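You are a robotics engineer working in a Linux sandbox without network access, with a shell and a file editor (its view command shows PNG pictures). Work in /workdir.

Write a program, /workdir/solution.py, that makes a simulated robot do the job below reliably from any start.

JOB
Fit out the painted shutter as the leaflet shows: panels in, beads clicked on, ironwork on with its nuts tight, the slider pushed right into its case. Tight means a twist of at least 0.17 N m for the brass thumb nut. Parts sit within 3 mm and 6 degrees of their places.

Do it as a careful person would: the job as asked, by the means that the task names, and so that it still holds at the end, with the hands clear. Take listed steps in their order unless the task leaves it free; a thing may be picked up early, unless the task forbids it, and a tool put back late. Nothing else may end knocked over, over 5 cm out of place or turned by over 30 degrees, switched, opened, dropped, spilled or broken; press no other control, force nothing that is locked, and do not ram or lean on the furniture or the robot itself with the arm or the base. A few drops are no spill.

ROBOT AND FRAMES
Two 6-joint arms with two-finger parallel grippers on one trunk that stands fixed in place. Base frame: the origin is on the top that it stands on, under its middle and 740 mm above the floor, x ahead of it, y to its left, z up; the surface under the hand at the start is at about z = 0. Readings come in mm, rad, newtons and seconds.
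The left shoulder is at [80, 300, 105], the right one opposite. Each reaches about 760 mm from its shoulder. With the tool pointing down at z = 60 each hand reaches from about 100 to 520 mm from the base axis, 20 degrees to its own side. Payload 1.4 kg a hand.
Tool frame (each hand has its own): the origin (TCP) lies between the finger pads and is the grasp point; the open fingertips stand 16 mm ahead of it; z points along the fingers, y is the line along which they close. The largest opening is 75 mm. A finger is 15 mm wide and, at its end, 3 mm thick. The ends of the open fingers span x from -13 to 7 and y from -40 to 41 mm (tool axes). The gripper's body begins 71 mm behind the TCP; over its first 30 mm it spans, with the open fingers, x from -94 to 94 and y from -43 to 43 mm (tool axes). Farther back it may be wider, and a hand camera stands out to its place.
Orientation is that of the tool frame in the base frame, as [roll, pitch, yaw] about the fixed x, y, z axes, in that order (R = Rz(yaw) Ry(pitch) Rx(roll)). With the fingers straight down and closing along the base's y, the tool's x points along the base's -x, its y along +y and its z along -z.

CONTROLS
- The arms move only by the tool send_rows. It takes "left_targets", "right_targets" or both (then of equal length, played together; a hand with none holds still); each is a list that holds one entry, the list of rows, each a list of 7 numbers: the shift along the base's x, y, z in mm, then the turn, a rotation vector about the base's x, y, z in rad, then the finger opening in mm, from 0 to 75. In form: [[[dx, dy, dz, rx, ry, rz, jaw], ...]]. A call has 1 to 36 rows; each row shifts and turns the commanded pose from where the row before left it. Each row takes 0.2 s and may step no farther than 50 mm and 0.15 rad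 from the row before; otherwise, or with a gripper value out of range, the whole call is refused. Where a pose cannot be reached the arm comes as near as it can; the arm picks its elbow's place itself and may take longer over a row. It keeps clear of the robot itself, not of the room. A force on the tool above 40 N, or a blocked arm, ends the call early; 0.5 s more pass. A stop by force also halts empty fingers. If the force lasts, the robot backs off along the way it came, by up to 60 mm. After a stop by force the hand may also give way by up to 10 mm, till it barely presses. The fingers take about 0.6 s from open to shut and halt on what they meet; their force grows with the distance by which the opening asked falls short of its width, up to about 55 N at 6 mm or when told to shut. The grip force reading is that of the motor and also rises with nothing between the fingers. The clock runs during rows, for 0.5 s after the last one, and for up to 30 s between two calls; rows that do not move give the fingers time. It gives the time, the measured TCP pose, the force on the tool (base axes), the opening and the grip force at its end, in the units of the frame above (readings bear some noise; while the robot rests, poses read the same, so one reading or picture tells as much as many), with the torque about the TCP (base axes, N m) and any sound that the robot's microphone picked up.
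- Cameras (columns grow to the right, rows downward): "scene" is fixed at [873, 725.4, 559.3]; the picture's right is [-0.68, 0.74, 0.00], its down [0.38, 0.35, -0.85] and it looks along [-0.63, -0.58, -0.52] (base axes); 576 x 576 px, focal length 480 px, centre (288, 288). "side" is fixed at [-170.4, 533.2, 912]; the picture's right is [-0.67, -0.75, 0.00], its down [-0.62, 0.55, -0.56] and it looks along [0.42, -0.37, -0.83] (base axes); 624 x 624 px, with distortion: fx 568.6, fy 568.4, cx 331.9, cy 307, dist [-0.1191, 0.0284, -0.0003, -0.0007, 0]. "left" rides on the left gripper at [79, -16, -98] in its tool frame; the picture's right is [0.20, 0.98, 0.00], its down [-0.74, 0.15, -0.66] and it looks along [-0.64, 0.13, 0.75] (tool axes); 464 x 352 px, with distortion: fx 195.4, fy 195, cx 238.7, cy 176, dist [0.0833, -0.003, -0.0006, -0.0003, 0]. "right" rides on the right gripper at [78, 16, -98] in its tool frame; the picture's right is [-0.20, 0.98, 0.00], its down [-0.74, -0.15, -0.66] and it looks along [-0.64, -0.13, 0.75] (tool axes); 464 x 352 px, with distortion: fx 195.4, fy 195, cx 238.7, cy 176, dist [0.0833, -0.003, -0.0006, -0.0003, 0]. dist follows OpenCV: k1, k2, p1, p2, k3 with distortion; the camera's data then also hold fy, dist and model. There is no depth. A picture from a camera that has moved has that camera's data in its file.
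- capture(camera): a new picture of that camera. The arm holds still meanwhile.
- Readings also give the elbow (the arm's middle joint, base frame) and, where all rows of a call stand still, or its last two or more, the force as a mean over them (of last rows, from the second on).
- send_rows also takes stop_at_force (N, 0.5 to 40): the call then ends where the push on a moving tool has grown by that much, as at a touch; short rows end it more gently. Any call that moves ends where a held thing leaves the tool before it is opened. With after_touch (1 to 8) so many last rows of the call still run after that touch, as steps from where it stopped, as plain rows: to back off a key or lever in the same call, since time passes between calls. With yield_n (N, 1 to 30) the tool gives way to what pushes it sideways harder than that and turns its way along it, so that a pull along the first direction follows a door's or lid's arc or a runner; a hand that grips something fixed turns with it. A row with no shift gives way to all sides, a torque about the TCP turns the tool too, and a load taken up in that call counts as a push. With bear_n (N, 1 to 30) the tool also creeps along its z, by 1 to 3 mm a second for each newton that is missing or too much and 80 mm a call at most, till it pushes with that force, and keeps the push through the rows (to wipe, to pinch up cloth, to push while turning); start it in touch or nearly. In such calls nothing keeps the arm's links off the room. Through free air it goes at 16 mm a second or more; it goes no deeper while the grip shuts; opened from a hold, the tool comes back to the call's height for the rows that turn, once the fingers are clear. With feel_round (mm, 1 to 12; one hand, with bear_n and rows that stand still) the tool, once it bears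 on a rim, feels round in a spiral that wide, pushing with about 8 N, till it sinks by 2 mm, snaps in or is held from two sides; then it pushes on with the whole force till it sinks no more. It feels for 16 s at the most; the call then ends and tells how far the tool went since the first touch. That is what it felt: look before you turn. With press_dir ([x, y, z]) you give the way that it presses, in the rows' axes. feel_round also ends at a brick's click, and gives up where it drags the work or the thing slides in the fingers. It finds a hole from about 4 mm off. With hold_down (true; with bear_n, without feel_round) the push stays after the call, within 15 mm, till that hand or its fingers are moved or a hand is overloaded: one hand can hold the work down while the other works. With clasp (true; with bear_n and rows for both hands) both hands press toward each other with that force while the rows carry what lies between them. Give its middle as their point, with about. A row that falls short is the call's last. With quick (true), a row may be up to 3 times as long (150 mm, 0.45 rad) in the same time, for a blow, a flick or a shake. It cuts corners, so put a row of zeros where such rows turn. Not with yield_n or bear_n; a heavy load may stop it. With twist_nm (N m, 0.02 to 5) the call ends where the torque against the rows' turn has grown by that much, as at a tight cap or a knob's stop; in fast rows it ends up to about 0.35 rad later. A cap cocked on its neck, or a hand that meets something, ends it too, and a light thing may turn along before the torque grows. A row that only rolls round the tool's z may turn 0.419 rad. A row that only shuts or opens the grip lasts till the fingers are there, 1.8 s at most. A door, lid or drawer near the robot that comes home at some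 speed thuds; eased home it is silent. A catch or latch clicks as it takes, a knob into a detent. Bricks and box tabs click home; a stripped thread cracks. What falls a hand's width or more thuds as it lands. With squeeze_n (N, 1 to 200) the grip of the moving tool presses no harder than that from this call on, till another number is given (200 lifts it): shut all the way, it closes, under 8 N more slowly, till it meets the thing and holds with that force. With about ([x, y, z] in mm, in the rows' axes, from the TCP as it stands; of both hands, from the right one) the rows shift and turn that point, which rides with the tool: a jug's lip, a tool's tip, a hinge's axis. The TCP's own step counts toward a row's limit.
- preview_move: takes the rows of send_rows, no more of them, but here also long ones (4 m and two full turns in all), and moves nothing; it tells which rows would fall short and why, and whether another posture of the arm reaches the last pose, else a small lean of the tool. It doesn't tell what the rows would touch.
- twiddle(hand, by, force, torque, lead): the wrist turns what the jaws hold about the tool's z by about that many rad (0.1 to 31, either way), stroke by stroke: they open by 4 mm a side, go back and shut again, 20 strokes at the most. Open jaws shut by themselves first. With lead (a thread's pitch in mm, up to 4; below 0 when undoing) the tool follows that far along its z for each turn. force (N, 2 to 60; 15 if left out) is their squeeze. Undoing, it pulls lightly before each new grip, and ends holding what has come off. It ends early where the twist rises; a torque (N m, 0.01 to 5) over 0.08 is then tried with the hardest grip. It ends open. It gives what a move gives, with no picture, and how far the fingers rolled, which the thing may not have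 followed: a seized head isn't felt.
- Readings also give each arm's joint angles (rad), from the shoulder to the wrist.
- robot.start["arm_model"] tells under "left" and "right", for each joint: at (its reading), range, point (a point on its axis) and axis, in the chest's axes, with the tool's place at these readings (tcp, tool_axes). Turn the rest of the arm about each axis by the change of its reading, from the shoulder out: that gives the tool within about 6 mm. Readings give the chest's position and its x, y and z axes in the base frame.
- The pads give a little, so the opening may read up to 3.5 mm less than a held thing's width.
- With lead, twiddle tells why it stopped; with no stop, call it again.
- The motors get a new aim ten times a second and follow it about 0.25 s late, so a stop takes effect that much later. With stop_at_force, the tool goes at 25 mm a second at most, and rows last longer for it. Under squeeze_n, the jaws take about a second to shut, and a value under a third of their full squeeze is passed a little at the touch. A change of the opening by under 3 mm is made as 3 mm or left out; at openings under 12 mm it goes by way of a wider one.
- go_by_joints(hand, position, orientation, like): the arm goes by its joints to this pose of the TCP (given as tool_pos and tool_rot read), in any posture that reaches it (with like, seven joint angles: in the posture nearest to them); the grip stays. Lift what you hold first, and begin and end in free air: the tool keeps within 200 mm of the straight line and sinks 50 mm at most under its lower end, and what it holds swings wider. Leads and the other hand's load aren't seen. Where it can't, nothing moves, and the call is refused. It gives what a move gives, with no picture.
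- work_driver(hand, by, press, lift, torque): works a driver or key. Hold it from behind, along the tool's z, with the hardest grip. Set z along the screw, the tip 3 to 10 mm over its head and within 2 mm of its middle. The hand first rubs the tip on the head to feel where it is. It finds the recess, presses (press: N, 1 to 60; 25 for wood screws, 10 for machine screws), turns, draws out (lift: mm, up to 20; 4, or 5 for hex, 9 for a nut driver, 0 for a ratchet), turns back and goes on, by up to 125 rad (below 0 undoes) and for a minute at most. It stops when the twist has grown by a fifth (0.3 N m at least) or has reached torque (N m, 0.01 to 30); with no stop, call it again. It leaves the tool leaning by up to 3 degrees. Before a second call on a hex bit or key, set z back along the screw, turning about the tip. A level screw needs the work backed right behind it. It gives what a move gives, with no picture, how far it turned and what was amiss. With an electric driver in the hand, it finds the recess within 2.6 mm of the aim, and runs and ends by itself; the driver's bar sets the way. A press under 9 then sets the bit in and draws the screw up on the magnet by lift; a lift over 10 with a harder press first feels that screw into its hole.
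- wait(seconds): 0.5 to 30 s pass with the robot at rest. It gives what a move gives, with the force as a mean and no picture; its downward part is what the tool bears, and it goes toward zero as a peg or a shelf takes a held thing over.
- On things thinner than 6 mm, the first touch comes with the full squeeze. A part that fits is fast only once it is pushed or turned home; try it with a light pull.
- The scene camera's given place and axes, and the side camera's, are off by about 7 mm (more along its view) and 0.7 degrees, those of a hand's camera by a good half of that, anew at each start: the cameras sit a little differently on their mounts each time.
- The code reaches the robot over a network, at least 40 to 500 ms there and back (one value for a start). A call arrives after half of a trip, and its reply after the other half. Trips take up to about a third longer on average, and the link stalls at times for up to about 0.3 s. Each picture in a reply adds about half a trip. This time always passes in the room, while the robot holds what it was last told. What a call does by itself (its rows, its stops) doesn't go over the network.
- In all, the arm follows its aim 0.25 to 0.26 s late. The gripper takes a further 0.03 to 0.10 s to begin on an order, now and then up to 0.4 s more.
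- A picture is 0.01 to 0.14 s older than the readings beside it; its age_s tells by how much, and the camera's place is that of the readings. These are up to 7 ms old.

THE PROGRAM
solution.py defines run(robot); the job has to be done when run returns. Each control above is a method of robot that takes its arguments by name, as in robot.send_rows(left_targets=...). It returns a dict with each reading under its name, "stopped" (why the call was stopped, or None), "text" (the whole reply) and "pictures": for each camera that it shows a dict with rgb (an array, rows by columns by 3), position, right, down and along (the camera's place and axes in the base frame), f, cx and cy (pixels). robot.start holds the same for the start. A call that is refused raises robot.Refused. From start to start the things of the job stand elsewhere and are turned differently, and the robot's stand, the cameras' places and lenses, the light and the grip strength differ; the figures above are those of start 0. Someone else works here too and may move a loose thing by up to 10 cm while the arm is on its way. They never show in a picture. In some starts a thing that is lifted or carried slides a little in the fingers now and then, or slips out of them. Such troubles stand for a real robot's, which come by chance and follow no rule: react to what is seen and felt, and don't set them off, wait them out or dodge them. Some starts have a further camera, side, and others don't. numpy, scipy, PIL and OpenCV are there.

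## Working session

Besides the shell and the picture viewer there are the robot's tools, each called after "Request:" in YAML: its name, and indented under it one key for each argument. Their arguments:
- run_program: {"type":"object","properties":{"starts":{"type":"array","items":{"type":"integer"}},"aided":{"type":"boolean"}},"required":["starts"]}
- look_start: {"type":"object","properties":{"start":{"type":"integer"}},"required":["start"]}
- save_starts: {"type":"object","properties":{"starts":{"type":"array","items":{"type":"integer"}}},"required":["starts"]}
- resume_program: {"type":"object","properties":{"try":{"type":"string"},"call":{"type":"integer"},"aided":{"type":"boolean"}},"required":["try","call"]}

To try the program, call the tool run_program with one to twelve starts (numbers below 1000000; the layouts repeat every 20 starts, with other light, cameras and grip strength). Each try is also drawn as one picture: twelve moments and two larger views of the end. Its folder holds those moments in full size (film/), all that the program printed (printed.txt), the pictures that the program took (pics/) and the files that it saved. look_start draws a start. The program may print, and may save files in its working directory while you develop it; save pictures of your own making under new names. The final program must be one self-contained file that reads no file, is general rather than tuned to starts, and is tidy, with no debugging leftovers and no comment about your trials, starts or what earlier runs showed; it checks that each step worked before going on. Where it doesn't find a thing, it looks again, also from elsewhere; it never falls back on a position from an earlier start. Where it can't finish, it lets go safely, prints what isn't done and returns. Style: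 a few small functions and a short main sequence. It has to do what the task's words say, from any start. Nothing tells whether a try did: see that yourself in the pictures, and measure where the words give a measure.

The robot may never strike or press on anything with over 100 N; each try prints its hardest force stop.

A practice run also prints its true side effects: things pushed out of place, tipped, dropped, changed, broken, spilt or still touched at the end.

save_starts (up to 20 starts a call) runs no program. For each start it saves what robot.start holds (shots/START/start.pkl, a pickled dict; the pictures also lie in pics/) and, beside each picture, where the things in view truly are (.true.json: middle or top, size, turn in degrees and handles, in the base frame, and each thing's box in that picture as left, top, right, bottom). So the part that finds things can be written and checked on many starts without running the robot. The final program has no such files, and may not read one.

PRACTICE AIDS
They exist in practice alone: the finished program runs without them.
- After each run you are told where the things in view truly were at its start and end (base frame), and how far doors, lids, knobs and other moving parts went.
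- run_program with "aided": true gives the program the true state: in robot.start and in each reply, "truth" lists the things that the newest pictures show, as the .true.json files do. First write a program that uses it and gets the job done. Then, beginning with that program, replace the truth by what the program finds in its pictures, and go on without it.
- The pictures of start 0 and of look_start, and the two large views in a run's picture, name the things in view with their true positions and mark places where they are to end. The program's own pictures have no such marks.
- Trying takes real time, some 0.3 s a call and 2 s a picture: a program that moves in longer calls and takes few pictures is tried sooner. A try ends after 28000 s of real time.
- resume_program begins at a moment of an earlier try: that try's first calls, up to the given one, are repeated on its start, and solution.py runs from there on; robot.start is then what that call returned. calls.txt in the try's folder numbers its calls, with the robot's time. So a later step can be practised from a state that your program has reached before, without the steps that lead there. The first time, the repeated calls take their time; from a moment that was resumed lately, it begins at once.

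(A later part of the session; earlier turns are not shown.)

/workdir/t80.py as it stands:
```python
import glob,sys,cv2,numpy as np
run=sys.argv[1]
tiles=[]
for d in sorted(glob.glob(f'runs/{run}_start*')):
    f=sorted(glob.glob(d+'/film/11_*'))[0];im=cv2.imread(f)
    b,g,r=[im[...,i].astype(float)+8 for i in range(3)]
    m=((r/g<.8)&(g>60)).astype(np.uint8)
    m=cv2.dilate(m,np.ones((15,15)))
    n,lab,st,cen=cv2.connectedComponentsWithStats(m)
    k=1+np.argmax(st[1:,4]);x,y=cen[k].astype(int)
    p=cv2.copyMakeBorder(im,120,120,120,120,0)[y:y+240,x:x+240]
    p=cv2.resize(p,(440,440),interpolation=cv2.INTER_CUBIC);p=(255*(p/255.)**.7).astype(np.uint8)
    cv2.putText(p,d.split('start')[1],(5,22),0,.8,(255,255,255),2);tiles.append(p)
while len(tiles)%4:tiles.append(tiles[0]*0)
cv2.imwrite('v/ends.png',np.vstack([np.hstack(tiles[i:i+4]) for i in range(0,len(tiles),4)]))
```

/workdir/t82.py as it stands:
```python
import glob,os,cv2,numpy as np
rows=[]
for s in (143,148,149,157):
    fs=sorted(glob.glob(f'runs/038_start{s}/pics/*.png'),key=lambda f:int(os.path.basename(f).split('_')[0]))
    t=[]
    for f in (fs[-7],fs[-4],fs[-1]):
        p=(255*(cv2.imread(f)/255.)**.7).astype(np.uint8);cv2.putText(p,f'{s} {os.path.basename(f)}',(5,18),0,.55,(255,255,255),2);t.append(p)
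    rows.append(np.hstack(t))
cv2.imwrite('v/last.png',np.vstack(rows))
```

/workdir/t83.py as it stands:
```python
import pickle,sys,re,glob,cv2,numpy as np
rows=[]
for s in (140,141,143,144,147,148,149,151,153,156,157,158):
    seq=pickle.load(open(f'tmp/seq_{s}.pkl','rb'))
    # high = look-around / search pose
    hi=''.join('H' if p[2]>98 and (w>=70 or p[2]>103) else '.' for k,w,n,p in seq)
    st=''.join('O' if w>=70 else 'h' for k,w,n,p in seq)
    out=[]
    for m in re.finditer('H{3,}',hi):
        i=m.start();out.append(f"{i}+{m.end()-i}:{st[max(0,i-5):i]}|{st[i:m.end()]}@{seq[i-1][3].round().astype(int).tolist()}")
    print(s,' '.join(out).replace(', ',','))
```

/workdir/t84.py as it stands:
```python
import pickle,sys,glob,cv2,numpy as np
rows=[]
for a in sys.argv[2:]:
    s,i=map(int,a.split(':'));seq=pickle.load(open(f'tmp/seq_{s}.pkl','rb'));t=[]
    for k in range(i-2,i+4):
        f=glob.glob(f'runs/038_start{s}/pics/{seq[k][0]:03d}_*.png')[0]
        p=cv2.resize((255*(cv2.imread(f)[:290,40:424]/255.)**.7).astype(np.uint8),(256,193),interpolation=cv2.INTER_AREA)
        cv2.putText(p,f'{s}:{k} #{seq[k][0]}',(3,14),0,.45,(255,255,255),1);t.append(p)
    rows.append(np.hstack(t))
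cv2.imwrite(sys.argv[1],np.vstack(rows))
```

View /workdir/v/s1.png

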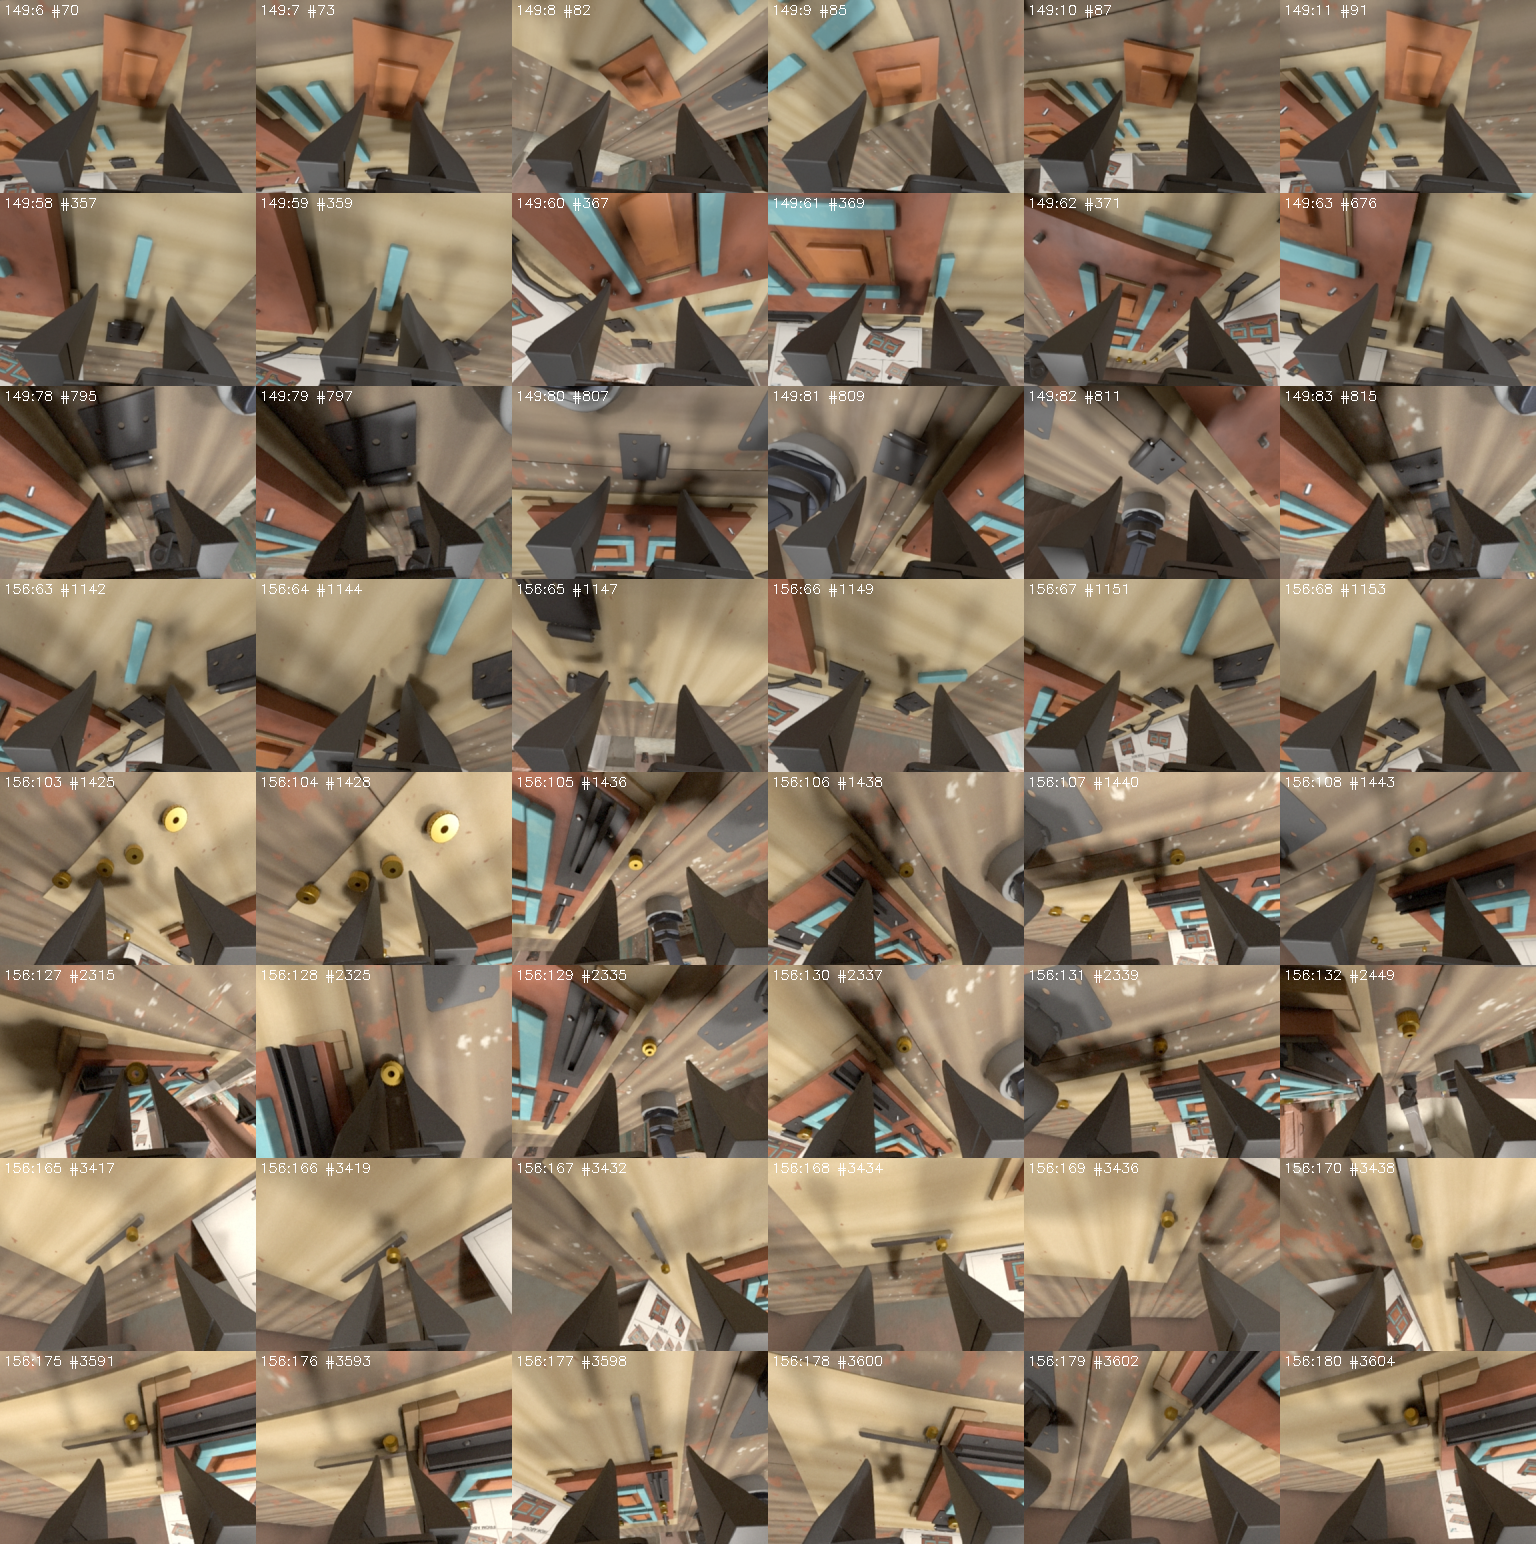

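View /workdir/v/s2.png

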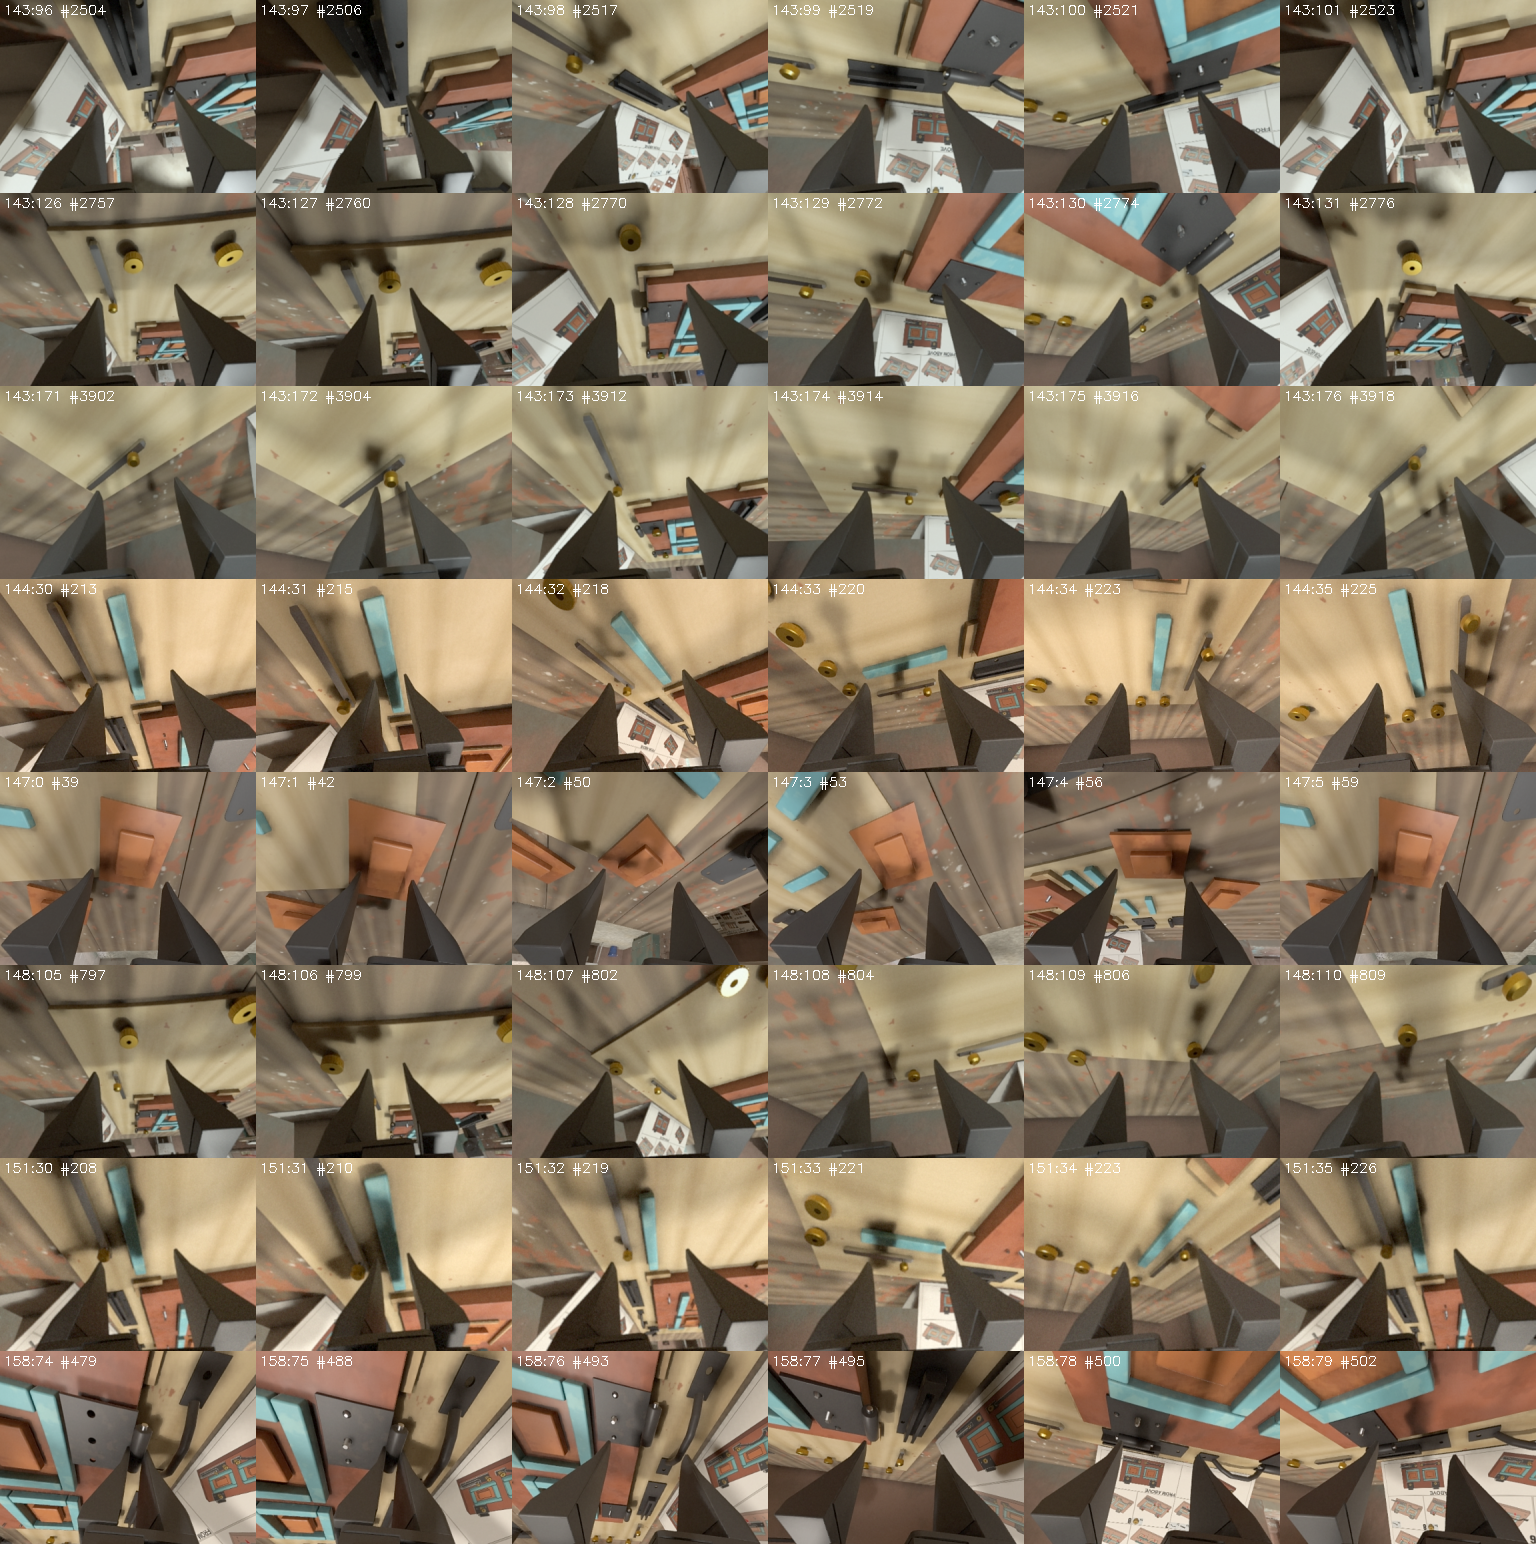

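Request:
run_program:
  starts: [162,165,166,170,172,174,175,179]

```text
start 162: the program ran to its end; ended at 1824 s after 2371 calls; force stops 0; side effects: none; picture: runs/039_start162/film.png
truly, at the start (base frame, mm): orange shutter panel middle [239.0, 447.0, 20.0], turned -90.0 degrees; orange shutter panel middle [361.0, 447.0, 20.0], turned -90.0 degrees; black shutter hinge middle [490.0, 493.0, 17.0], turned -97.0 degrees; black shutter hinge middle [476.0, 370.0, 17.0], turned 118.0 degrees; black bow handle middle [501.0, 170.0, 31.0], turned 99.0 degrees; black tower bolt case middle [512.0, -39.0, 18.0], turned -90.0 degrees; tower bolt slider middle [504.0, -242.0, 26.0], turned 69.0 degrees; long teal bead strip middle [302.0, -240.0, 16.0], turned -90.0 degrees; long teal bead strip middle [350.0, -240.0, 16.0], turned -90.0 degrees; long teal bead strip middle [398.0, -240.0, 16.0], turned -90.0 degrees; long teal bead strip middle [446.0, -240.0, 16.0], turned -90.0 degrees; short teal bead strip middle [219.0, 331.0, 16.0], turned 17.0 degrees; short teal bead strip middle [164.0, 187.0, 9.0], turned -153.0 degrees; short teal bead strip middle [361.0, 355.0, 16.0], turned -90.0 degrees; short teal bead strip middle [350.0, 306.0, 16.0], turned 83.0 degrees; brass thumb nut middle [247.0, -307.0, 19.0], turned -143.0 degrees
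truly, at the end (base frame, mm): orange shutter panel middle [327.0, -19.0, 38.0], turned 90.0 degrees; orange shutter panel middle [327.0, 151.0, 38.0], turned 90.0 degrees; black shutter hinge middle [431.0, 190.0, 45.0], turned -90.0 degrees; black shutter hinge middle [430.0, -59.0, 45.0], turned -90.0 degrees; black bow handle middle [235.0, 160.0, 59.0], turned -90.0 degrees; black tower bolt case middle [233.0, -49.0, 46.0], turned -90.0 degrees; tower bolt slider middle [233.0, -85.0, 58.0], turned -90.0 degrees; long teal bead strip middle [277.0, 151.0, 44.0], turned -90.0 degrees; long teal bead strip middle [377.0, -20.0, 44.0], turned -90.0 degrees; long teal bead strip middle [377.0, 150.0, 44.0], turned -90.0 degrees; long teal bead strip middle [277.0, -19.0, 44.0], turned -90.0 degrees; short teal bead strip middle [327.0, 90.0, 44.0], turned -91.0 degrees; short teal bead strip middle [327.0, -80.0, 44.0], turned 90.0 degrees; short teal bead strip middle [327.0, 210.0, 44.0], turned -91.0 degrees; short teal bead strip middle [327.0, 40.0, 44.0], turned 90.0 degrees; brass thumb nut middle [415.0, 190.0, 51.0], turned -105.0 degrees
The shutter is fitted out.

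start 165: the program ran to its end; ended at 1618 s after 1496 calls; force stops 0; side effects: none; picture: runs/039_start165/film.png
truly, at the start (base frame, mm): orange shutter panel middle [222.0, 189.0, 20.0], turned 86.0 degrees; orange shutter panel middle [354.0, 164.0, 20.0], turned -6.0 degrees; black shutter hinge middle [494.0, 147.0, 17.0], turned 81.0 degrees; black shutter hinge middle [482.0, 52.0, 17.0], turned -90.0 degrees; black bow handle middle [512.0, -130.0, 31.0], turned -90.0 degrees; black tower bolt case middle [512.0, -339.0, 18.0], turned -90.0 degrees; tower bolt slider middle [512.0, -552.0, 26.0], turned -90.0 degrees; long teal bead strip middle [302.0, -540.0, 16.0], turned -90.0 degrees; long teal bead strip middle [350.0, -540.0, 16.0], turned -90.0 degrees; long teal bead strip middle [398.0, -540.0, 16.0], turned -90.0 degrees; long teal bead strip middle [446.0, -540.0, 16.0], turned -90.0 degrees; short teal bead strip middle [239.0, 55.0, 16.0], turned -90.0 degrees; short teal bead strip middle [167.0, -50.0, 13.0], turned 13.0 degrees; short teal bead strip middle [361.0, 55.0, 16.0], turned -90.0 degrees; short teal bead strip middle [261.0, 87.0, 16.0], turned -91.0 degrees; brass thumb nut middle [248.0, -612.0, 19.0], turned -41.0 degrees
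truly, at the end (base frame, mm): orange shutter panel middle [326.0, -319.0, 38.0], turned 90.0 degrees; orange shutter panel middle [327.0, -150.0, 38.0], turned -90.0 degrees; black shutter hinge middle [431.0, -110.0, 45.0], turned -90.0 degrees; black shutter hinge middle [430.0, -360.0, 45.0], turned -90.0 degrees; black bow handle middle [235.0, -140.0, 59.0], turned -90.0 degrees; black tower bolt case middle [234.0, -348.0, 46.0], turned -90.0 degrees; tower bolt slider middle [234.0, -385.0, 58.0], turned -90.0 degrees; long teal bead strip middle [277.0, -149.0, 44.0], turned 90.0 degrees; long teal bead strip middle [377.0, -320.0, 44.0], turned -90.0 degrees; long teal bead strip middle [377.0, -150.0, 44.0], turned 90.0 degrees; long teal bead strip middle [277.0, -319.0, 44.0], turned -90.0 degrees; short teal bead strip middle [327.0, -210.0, 44.0], turned -90.0 degrees; short teal bead strip middle [327.0, -380.0, 44.0], turned -89.0 degrees; short teal bead strip middle [327.0, -260.0, 44.0], turned -89.0 degrees; short teal bead strip middle [327.0, -90.0, 44.0], turned 90.0 degrees; brass thumb nut middle [415.0, -110.0, 51.0], turned 38.0 degrees
The shutter is fitted out.

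start 166: the program ran to its end; ended at 1785 s after 1292 calls; force stops 0; side effects: none; picture: runs/039_start166/film.png
truly, at the start (base frame, mm): orange shutter panel middle [216.0, 501.0, 20.0], turned 58.0 degrees; orange shutter panel middle [361.0, 447.0, 20.0], turned -90.0 degrees; black shutter hinge middle [482.0, 460.0, 17.0], turned -90.0 degrees; black shutter hinge middle [471.0, 336.0, 17.0], turned -54.0 degrees; black bow handle middle [512.0, 170.0, 31.0], turned -90.0 degrees; black tower bolt case middle [512.0, -39.0, 18.0], turned -90.0 degrees; tower bolt slider middle [512.0, -252.0, 26.0], turned -90.0 degrees; long teal bead strip middle [302.0, -240.0, 16.0], turned -90.0 degrees; long teal bead strip middle [350.0, -240.0, 16.0], turned -90.0 degrees; long teal bead strip middle [398.0, -240.0, 16.0], turned -90.0 degrees; long teal bead strip middle [446.0, -240.0, 16.0], turned -90.0 degrees; short teal bead strip middle [222.0, 323.0, 16.0], turned -165.0 degrees; short teal bead strip middle [124.0, 180.0, 7.0], turned -3.0 degrees; short teal bead strip middle [361.0, 355.0, 16.0], turned -90.0 degrees; short teal bead strip middle [308.0, 305.0, 16.0], turned 69.0 degrees; brass thumb nut middle [257.0, -327.0, 19.0], turned -2.0 degrees
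truly, at the end (base frame, mm): orange shutter panel middle [327.0, -20.0, 38.0], turned -90.0 degrees; orange shutter panel middle [326.0, 151.0, 38.0], turned 90.0 degrees; black shutter hinge middle [430.0, 191.0, 45.0], turned -90.0 degrees; black shutter hinge middle [430.0, -61.0, 45.0], turned -91.0 degrees; black bow handle middle [235.0, 160.0, 59.0], turned 90.0 degrees; black tower bolt case middle [234.0, -48.0, 46.0], turned -90.0 degrees; tower bolt slider middle [234.0, -84.0, 58.0], turned -90.0 degrees; long teal bead strip middle [277.0, 150.0, 44.0], turned -90.0 degrees; long teal bead strip middle [377.0, -20.0, 44.0], turned -90.0 degrees; long teal bead strip middle [377.0, 150.0, 44.0], turned -90.0 degrees; long teal bead strip middle [277.0, -20.0, 44.0], turned 90.0 degrees; short teal bead strip middle [327.0, 90.0, 44.0], turned 89.0 degrees; short teal bead strip middle [327.0, -80.0, 44.0], turned -91.0 degrees; short teal bead strip middle [327.0, 210.0, 44.0], turned -91.0 degrees; short teal bead strip middle [327.0, 40.0, 44.0], turned 90.0 degrees; brass thumb nut middle [234.0, 241.0, 51.0], turned 86.0 degrees
The shutter is fitted out.

start 170: the program ran to its end; ended at 3241 s after 3339 calls; force stops 0; side effects: none; picture: runs/039_start170/film.png
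truly, at the start (base frame, mm): orange shutter panel middle [211.0, 363.0, 20.0], turned 123.0 degrees; orange shutter panel middle [363.0, 426.0, 19.0], turned 66.0 degrees; black shutter hinge middle [479.0, 346.0, 17.0], turned 84.0 degrees; black shutter hinge middle [482.0, 252.0, 17.0], turned -90.0 degrees; black bow handle middle [512.0, 89.0, 31.0], turned -89.0 degrees; black tower bolt case middle [512.0, -139.0, 18.0], turned -90.0 degrees; tower bolt slider middle [512.0, -352.0, 26.0], turned -90.0 degrees; long teal bead strip middle [302.0, -340.0, 16.0], turned -90.0 degrees; long teal bead strip middle [350.0, -340.0, 16.0], turned -90.0 degrees; long teal bead strip middle [398.0, -340.0, 16.0], turned -90.0 degrees; long teal bead strip middle [446.0, -340.0, 16.0], turned -90.0 degrees; short teal bead strip middle [200.0, 236.0, 16.0], turned 65.0 degrees; short teal bead strip middle [124.0, 111.0, 7.0], turned -157.0 degrees; short teal bead strip middle [361.0, 255.0, 16.0], turned -90.0 degrees; short teal bead strip middle [361.0, 208.0, 16.0], turned -90.0 degrees; brass thumb nut middle [216.0, -440.0, 19.0], turned 58.0 degrees
truly, at the end (base frame, mm): orange shutter panel middle [327.0, 50.0, 38.0], turned 90.0 degrees; orange shutter panel middle [326.0, -120.0, 38.0], turned 90.0 degrees; black shutter hinge middle [430.0, 90.0, 45.0], turned -90.0 degrees; black shutter hinge middle [429.0, -160.0, 45.0], turned -90.0 degrees; black bow handle middle [234.0, 60.0, 59.0], turned -90.0 degrees; black tower bolt case middle [233.0, -149.0, 46.0], turned -90.0 degrees; tower bolt slider middle [233.0, -185.0, 58.0], turned -90.0 degrees; long teal bead strip middle [277.0, 50.0, 44.0], turned -90.0 degrees; long teal bead strip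 middle [377.0, -120.0, 44.0], turned -90.0 degrees; long teal bead strip middle [377.0, 50.0, 44.0], turned -90.0 degrees; long teal bead strip middle [277.0, -120.0, 44.0], turned 90.0 degrees; short teal bead strip middle [327.0, 110.0, 44.0], turned 89.0 degrees; short teal bead strip middle [327.0, -180.0, 44.0], turned 91.0 degrees; short teal bead strip middle [327.0, -10.0, 44.0], turned -91.0 degrees; short teal bead strip middle [327.0, -60.0, 44.0], turned -90.0 degrees; brass thumb nut middle [234.0, 140.0, 51.0], turned 118.0 degrees
The shutter is fitted out.

start 172: the program ran to its end; ended at 1641 s after 1126 calls; force stops 0; side effects: none; picture: runs/039_start172/film.png
truly, at the start (base frame, mm): orange shutter panel middle [209.0, 361.0, 20.0], turned -10.0 degrees; orange shutter panel middle [351.0, 386.0, 20.0], turned -89.0 degrees; black shutter hinge middle [508.0, 380.0, 17.0], turned -77.0 degrees; black shutter hinge middle [500.0, 225.0, 17.0], turned 75.0 degrees; black bow handle middle [512.0, 70.0, 31.0], turned -90.0 degrees; black tower bolt case middle [512.0, -139.0, 18.0], turned -90.0 degrees; tower bolt slider middle [511.0, -318.0, 26.0], turned -103.0 degrees; long teal bead strip middle [302.0, -340.0, 16.0], turned -90.0 degrees; long teal bead strip middle [350.0, -340.0, 16.0], turned -90.0 degrees; long teal bead strip middle [398.0, -340.0, 16.0], turned -90.0 degrees; long teal bead strip middle [446.0, -340.0, 16.0], turned -90.0 degrees; short teal bead strip middle [239.0, 255.0, 16.0], turned -90.0 degrees; short teal bead strip middle [110.0, 129.0, 7.0], turned 81.0 degrees; short teal bead strip middle [399.0, 276.0, 16.0], turned -19.0 degrees; short teal bead strip middle [361.0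, 208.0, 16.0], turned -90.0 degrees; brass thumb nut middle [227.0, -448.0, 19.0], turned 141.0 degrees
truly, at the end (base frame, mm): orange shutter panel middle [327.0, 50.0, 38.0], turned -90.0 degrees; orange shutter panel middle [327.0, -120.0, 38.0], turned 90.0 degrees; black shutter hinge middle [430.0, 90.0, 45.0], turned -91.0 degrees; black shutter hinge middle [429.0, -160.0, 45.0], turned -90.0 degrees; black bow handle middle [234.0, 59.0, 59.0], turned -90.0 degrees; black tower bolt case middle [234.0, -148.0, 46.0], turned -90.0 degrees; tower bolt slider middle [234.0, -185.0, 58.0], turned -90.0 degrees; long teal bead strip middle [277.0, 50.0, 44.0], turned -90.0 degrees; long teal bead strip middle [377.0, -120.0, 44.0], turned -90.0 degrees; long teal bead strip middle [377.0, 50.0, 44.0], turned -90.0 degrees; long teal bead strip middle [277.0, -120.0, 44.0], turned -90.0 degrees; short teal bead strip middle [327.0, -10.0, 44.0], turned -90.0 degrees; short teal bead strip middle [327.0, -180.0, 44.0], turned 90.0 degrees; short teal bead strip middle [327.0, 110.0, 44.0], turned -90.0 degrees; short teal bead strip middle [327.0, -60.0, 44.0], turned -91.0 degrees; brass thumb nut middle [234.0, 140.0, 51.0], turned 167.0 degrees
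The shutter is fitted out.

start 174: the program ran to its end; ended at 1864 s after 1925 calls; force stops 0; side effects: none; picture: runs/039_start174/film.png
truly, at the start (base frame, mm): orange shutter panel middle [239.0, 447.0, 20.0], turned -90.0 degrees; orange shutter panel middle [361.0, 447.0, 20.0], turned -90.0 degrees; black shutter hinge middle [509.0, 483.0, 17.0], turned -125.0 degrees; black shutter hinge middle [509.0, 350.0, 17.0], turned -79.0 degrees; black bow handle middle [512.0, 170.0, 31.0], turned -90.0 degrees; black tower bolt case middle [512.0, -39.0, 18.0], turned -90.0 degrees; tower bolt slider middle [512.0, -252.0, 26.0], turned -90.0 degrees; long teal bead strip middle [302.0, -240.0, 16.0], turned -90.0 degrees; long teal bead strip middle [350.0, -240.0, 16.0], turned -90.0 degrees; long teal bead strip middle [398.0, -240.0, 16.0], turned -90.0 degrees; long teal bead strip middle [446.0, -240.0, 16.0], turned -90.0 degrees; short teal bead strip middle [178.0, 214.0, 16.0], turned -177.0 degrees; short teal bead strip middle [227.0, 340.0, 16.0], turned 30.0 degrees; short teal bead strip middle [361.0, 355.0, 16.0], turned -90.0 degrees; short teal bead strip middle [363.0, 320.0, 16.0], turned -87.0 degrees; brass thumb nut middle [235.0, -299.0, 19.0], turned 133.0 degrees
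truly, at the end (base frame, mm): orange shutter panel middle [326.0, -20.0, 38.0], turned 90.0 degrees; orange shutter panel middle [327.0, 150.0, 38.0], turned 90.0 degrees; black shutter hinge middle [431.0, 191.0, 45.0], turned -90.0 degrees; black shutter hinge middle [430.0, -61.0, 45.0], turned -91.0 degrees; black bow handle middle [235.0, 160.0, 59.0], turned 90.0 degrees; black tower bolt case middle [234.0, -48.0, 46.0], turned -90.0 degrees; tower bolt slider middle [234.0, -84.0, 58.0], turned -90.0 degrees; long teal bead strip middle [277.0, 150.0, 44.0], turned -90.0 degrees; long teal bead strip middle [377.0, -20.0, 44.0], turned -90.0 degrees; long teal bead strip middle [377.0, 150.0, 44.0], turned -91.0 degrees; long teal bead strip middle [277.0, -20.0, 44.0], turned 90.0 degrees; short teal bead strip middle [327.0, -80.0, 44.0], turned 90.0 degrees; short teal bead strip middle [327.0, 210.0, 44.0], turned -91.0 degrees; short teal bead strip middle [327.0, 90.0, 44.0], turned -91.0 degrees; short teal bead strip middle [327.0, 40.0, 44.0], turned -91.0 degrees; brass thumb nut middle [415.0, 190.0, 51.0], turned -121.0 degrees
The shutter is fitted out.

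start 175: the program ran to its end; ended at 2627 s after 1842 calls; force stops 0; side effects: none; picture: runs/039_start175/film.png
truly, at the start (base frame, mm): orange shutter panel middle [176.0, 522.0, 20.0], turned 70.0 degrees; orange shutter panel middle [311.0, 497.0, 20.0], turned -90.0 degrees; black shutter hinge middle [432.0, 510.0, 17.0], turned -90.0 degrees; black shutter hinge middle [452.0, 404.0, 17.0], turned -169.0 degrees; black bow handle middle [462.0, 220.0, 31.0], turned -90.0 degrees; black tower bolt case middle [462.0, 11.0, 18.0], turned -90.0 degrees; tower bolt slider middle [462.0, -202.0, 26.0], turned -90.0 degrees; long teal bead strip middle [252.0, -190.0, 16.0], turned -90.0 degrees; long teal bead strip middle [300.0, -190.0, 16.0], turned -90.0 degrees; long teal bead strip middle [348.0, -190.0, 16.0], turned -90.0 degrees; long teal bead strip middle [396.0, -190.0, 16.0], turned -90.0 degrees; short teal bead strip middle [189.0, 405.0, 16.0], turned -90.0 degrees; short teal bead strip middle [189.0, 358.0, 16.0], turned -90.0 degrees; short teal bead strip middle [224.0, 646.0, 7.0], turned 46.0 degrees; short teal bead strip middle [311.0, 358.0, 16.0], turned -90.0 degrees; brass thumb nut middle [174.0, -252.0, 19.0], turned -166.0 degrees
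truly, at the end (base frame, mm): orange shutter panel middle [276.0, 30.0, 38.0], turned -90.0 degrees; orange shutter panel middle [277.0, 200.0, 38.0], turned -90.0 degrees; black shutter hinge middle [380.0, 240.0, 45.0], turned -90.0 degrees; black shutter hinge middle [380.0, -10.0, 45.0], turned -90.0 degrees; black bow handle middle [185.0, 210.0, 59.0], turned 90.0 degrees; black tower bolt case middle [183.0, 2.0, 46.0], turned -90.0 degrees; tower bolt slider middle [183.0, -35.0, 58.0], turned -91.0 degrees; long teal bead strip middle [227.0, 200.0, 44.0], turned -90.0 degrees; long teal bead strip middle [327.0, 30.0, 44.0], turned -90.0 degrees; long teal bead strip middle [327.0, 200.0, 44.0], turned -90.0 degrees; long teal bead strip middle [227.0, 30.0, 44.0], turned -90.0 degrees; short teal bead strip middle [277.0, 90.0, 44.0], turned -91.0 degrees; short teal bead strip middle [277.0, 260.0, 44.0], turned -91.0 degrees; short teal bead strip middle [277.0, 140.0, 44.0], turned -91.0 degrees; short teal bead strip middle [277.0, -30.0, 44.0], turned -90.0 degrees; brass thumb nut middle [365.0, 240.0, 51.0], turned -52.0 degrees
The shutter is fitted out.

start 179: the program ran to its end; ended at 1942 s after 3626 calls; force stops 0; side effects: none; picture: runs/039_start179/film.png
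truly, at the start (base frame, mm): orange shutter panel middle [239.0, 447.0, 20.0], turned -90.0 degrees; orange shutter panel middle [361.0, 447.0, 20.0], turned -90.0 degrees; black shutter hinge middle [472.0, 486.0, 17.0], turned 167.0 degrees; black shutter hinge middle [476.0, 332.0, 17.0], turned 112.0 degrees; black bow handle middle [512.0, 170.0, 31.0], turned -90.0 degrees; black tower bolt case middle [512.0, -39.0, 18.0], turned -90.0 degrees; tower bolt slider middle [512.0, -252.0, 26.0], turned -90.0 degrees; long teal bead strip middle [302.0, -240.0, 16.0], turned -90.0 degrees; long teal bead strip middle [350.0, -240.0, 16.0], turned -90.0 degrees; long teal bead strip middle [398.0, -240.0, 16.0], turned -90.0 degrees; long teal bead strip middle [446.0, -240.0, 16.0], turned -90.0 degrees; short teal bead strip middle [160.0, 220.0, 9.0], turned 7.0 degrees; short teal bead strip middle [239.0, 308.0, 16.0], turned -90.0 degrees; short teal bead strip middle [361.0, 355.0, 16.0], turned -90.0 degrees; short teal bead strip middle [361.0, 308.0, 16.0], turned -90.0 degrees; brass thumb nut middle [233.0, -331.0, 19.0], turned 96.0 degrees
truly, at the end (base frame, mm): orange shutter panel middle [327.0, -20.0, 38.0], turned 90.0 degrees; orange shutter panel middle [327.0, 150.0, 38.0], turned 90.0 degrees; black shutter hinge middle [431.0, 190.0, 45.0], turned -90.0 degrees; black shutter hinge middle [429.0, -60.0, 45.0], turned -90.0 degrees; black bow handle middle [235.0, 160.0, 59.0], turned 90.0 degrees; black tower bolt case middle [234.0, -49.0, 46.0], turned -90.0 degrees; tower bolt slider middle [233.0, -85.0, 58.0], turned -90.0 degrees; long teal bead strip middle [277.0, 150.0, 44.0], turned -90.0 degrees; long teal bead strip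 middle [377.0, -20.0, 44.0], turned -90.0 degrees; long teal bead strip middle [377.0, 150.0, 44.0], turned -90.0 degrees; long teal bead strip middle [277.0, -20.0, 44.0], turned -90.0 degrees; short teal bead strip middle [327.0, -80.0, 44.0], turned 90.0 degrees; short teal bead strip middle [327.0, 90.0, 44.0], turned -90.0 degrees; short teal bead strip middle [327.0, 210.0, 44.0], turned -90.0 degrees; short teal bead strip middle [327.0, 40.0, 44.0], turned -91.0 degrees; brass thumb nut middle [234.0, 240.0, 51.0], turned 147.0 degrees
The shutter is fitted out.
```

```bash
cd /workdir && md5sum solution.py runs/038_start140/solution.py runs/039_start179/solution.py && grep -nE "open\(|imwrite|pickle|truth|say\(" solution.py; python t80.py 039; python t81.py 039 >/dev/null; sed -i 's/for s in (140.*/for s in map(int,sys.argv[1:]):/' t83.py; python t83.py 162 165 166 170 172 174 175 179
```

```text
00166b129255716c80864df78c3c2350  solution.py
00166b129255716c80864df78c3c2350  runs/038_start140/solution.py
00166b129255716c80864df78c3c2350  runs/039_start179/solution.py
162 35+4:Ohhhh|OOOO@[276,-7,72] 42+3:OOOhO|hOO@[326,-285,65] 86+3:hhhhh|OOO@[416,320,57]
165 35+4:Ohhhh|hhhO@[278,-319,66] 106+3:hhhOh|hhh@[298,-649,58]
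166 62+3:hhOOh|hOh@[491,350,48] 133+3:hhhhh|hhO@[142,-120,70]
170 5+4:Ohhhh|OOOO@[330,50,72] 56+4:Ohhhh|OOOO@[329,-8,77] 63+4:OOOhh|OOOO@[228,8,86] 69+4:OOOhh|OOOh@[228,119,86] 75+4:OOhhh|OOOO@[210,93,92] 93+4:hhhhh|OOOh@[241,84,83] 99+4:OOhhh|OOOh@[210,52,88] 105+4:OOhhh|OOOO@[211,52,85] 131+3:hhhhh|OOO@[419,214,56]
172 
174 14+4:hhhOh|hhhh@[394,-253,44] 40+4:hhhhh|hhhh@[279,-20,73] 99+3:hhhhh|hhO@[141,-95,53] 105+3:hOhhh|hhh@[138,28,53]
175 53+3:Ohhhh|hOh@[279,141,75] 77+3:hhhOO|OhO@[462,18,86]
179 35+4:hhhhh|hOOh@[277,-19,68] 42+3:OhOhh|Ohh@[287,-187,55] 127+4:hhhhh|hOhh@[239,81,82] 134+3:hhOhh|Ohh@[418,-329,59]
```

View /workdir/v/ends.png

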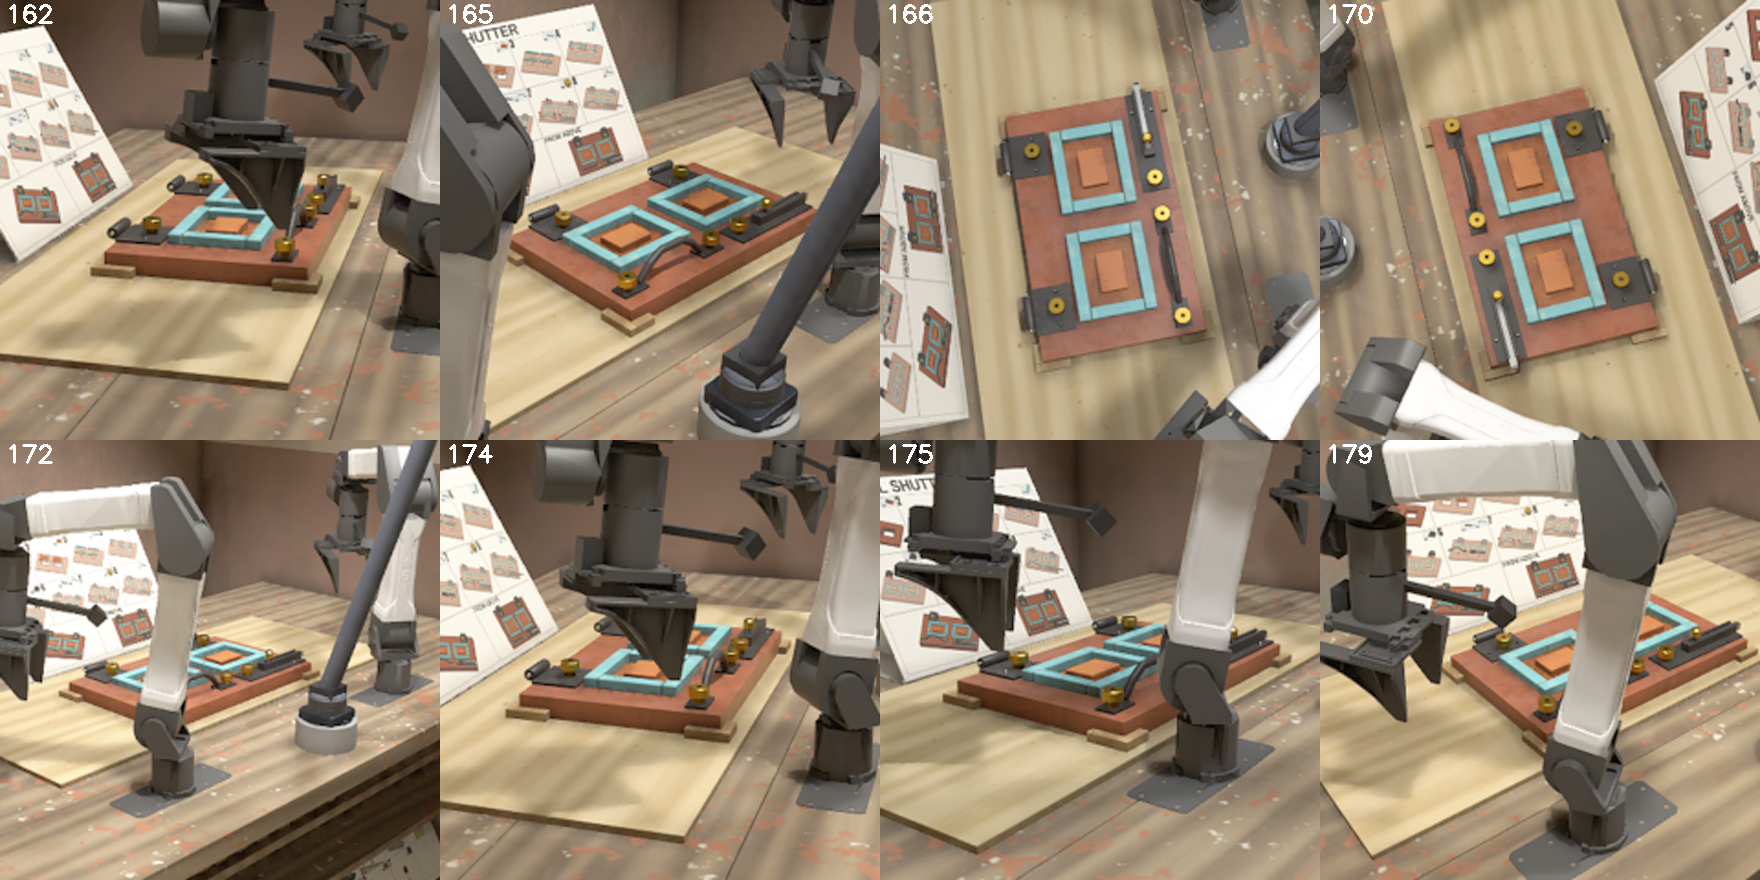

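```bash
cd /workdir && sed -i 's/038_start/039_start/' t82.py t84.py && sed -i 's/(143,148,149,157)/(172,174,175,179)/' t82.py && python t82.py && python t84.py v/s1.png 170:63 170:69 170:75 170:93 170:105 166:62 174:14 179:134
```

```text
(no output)
```

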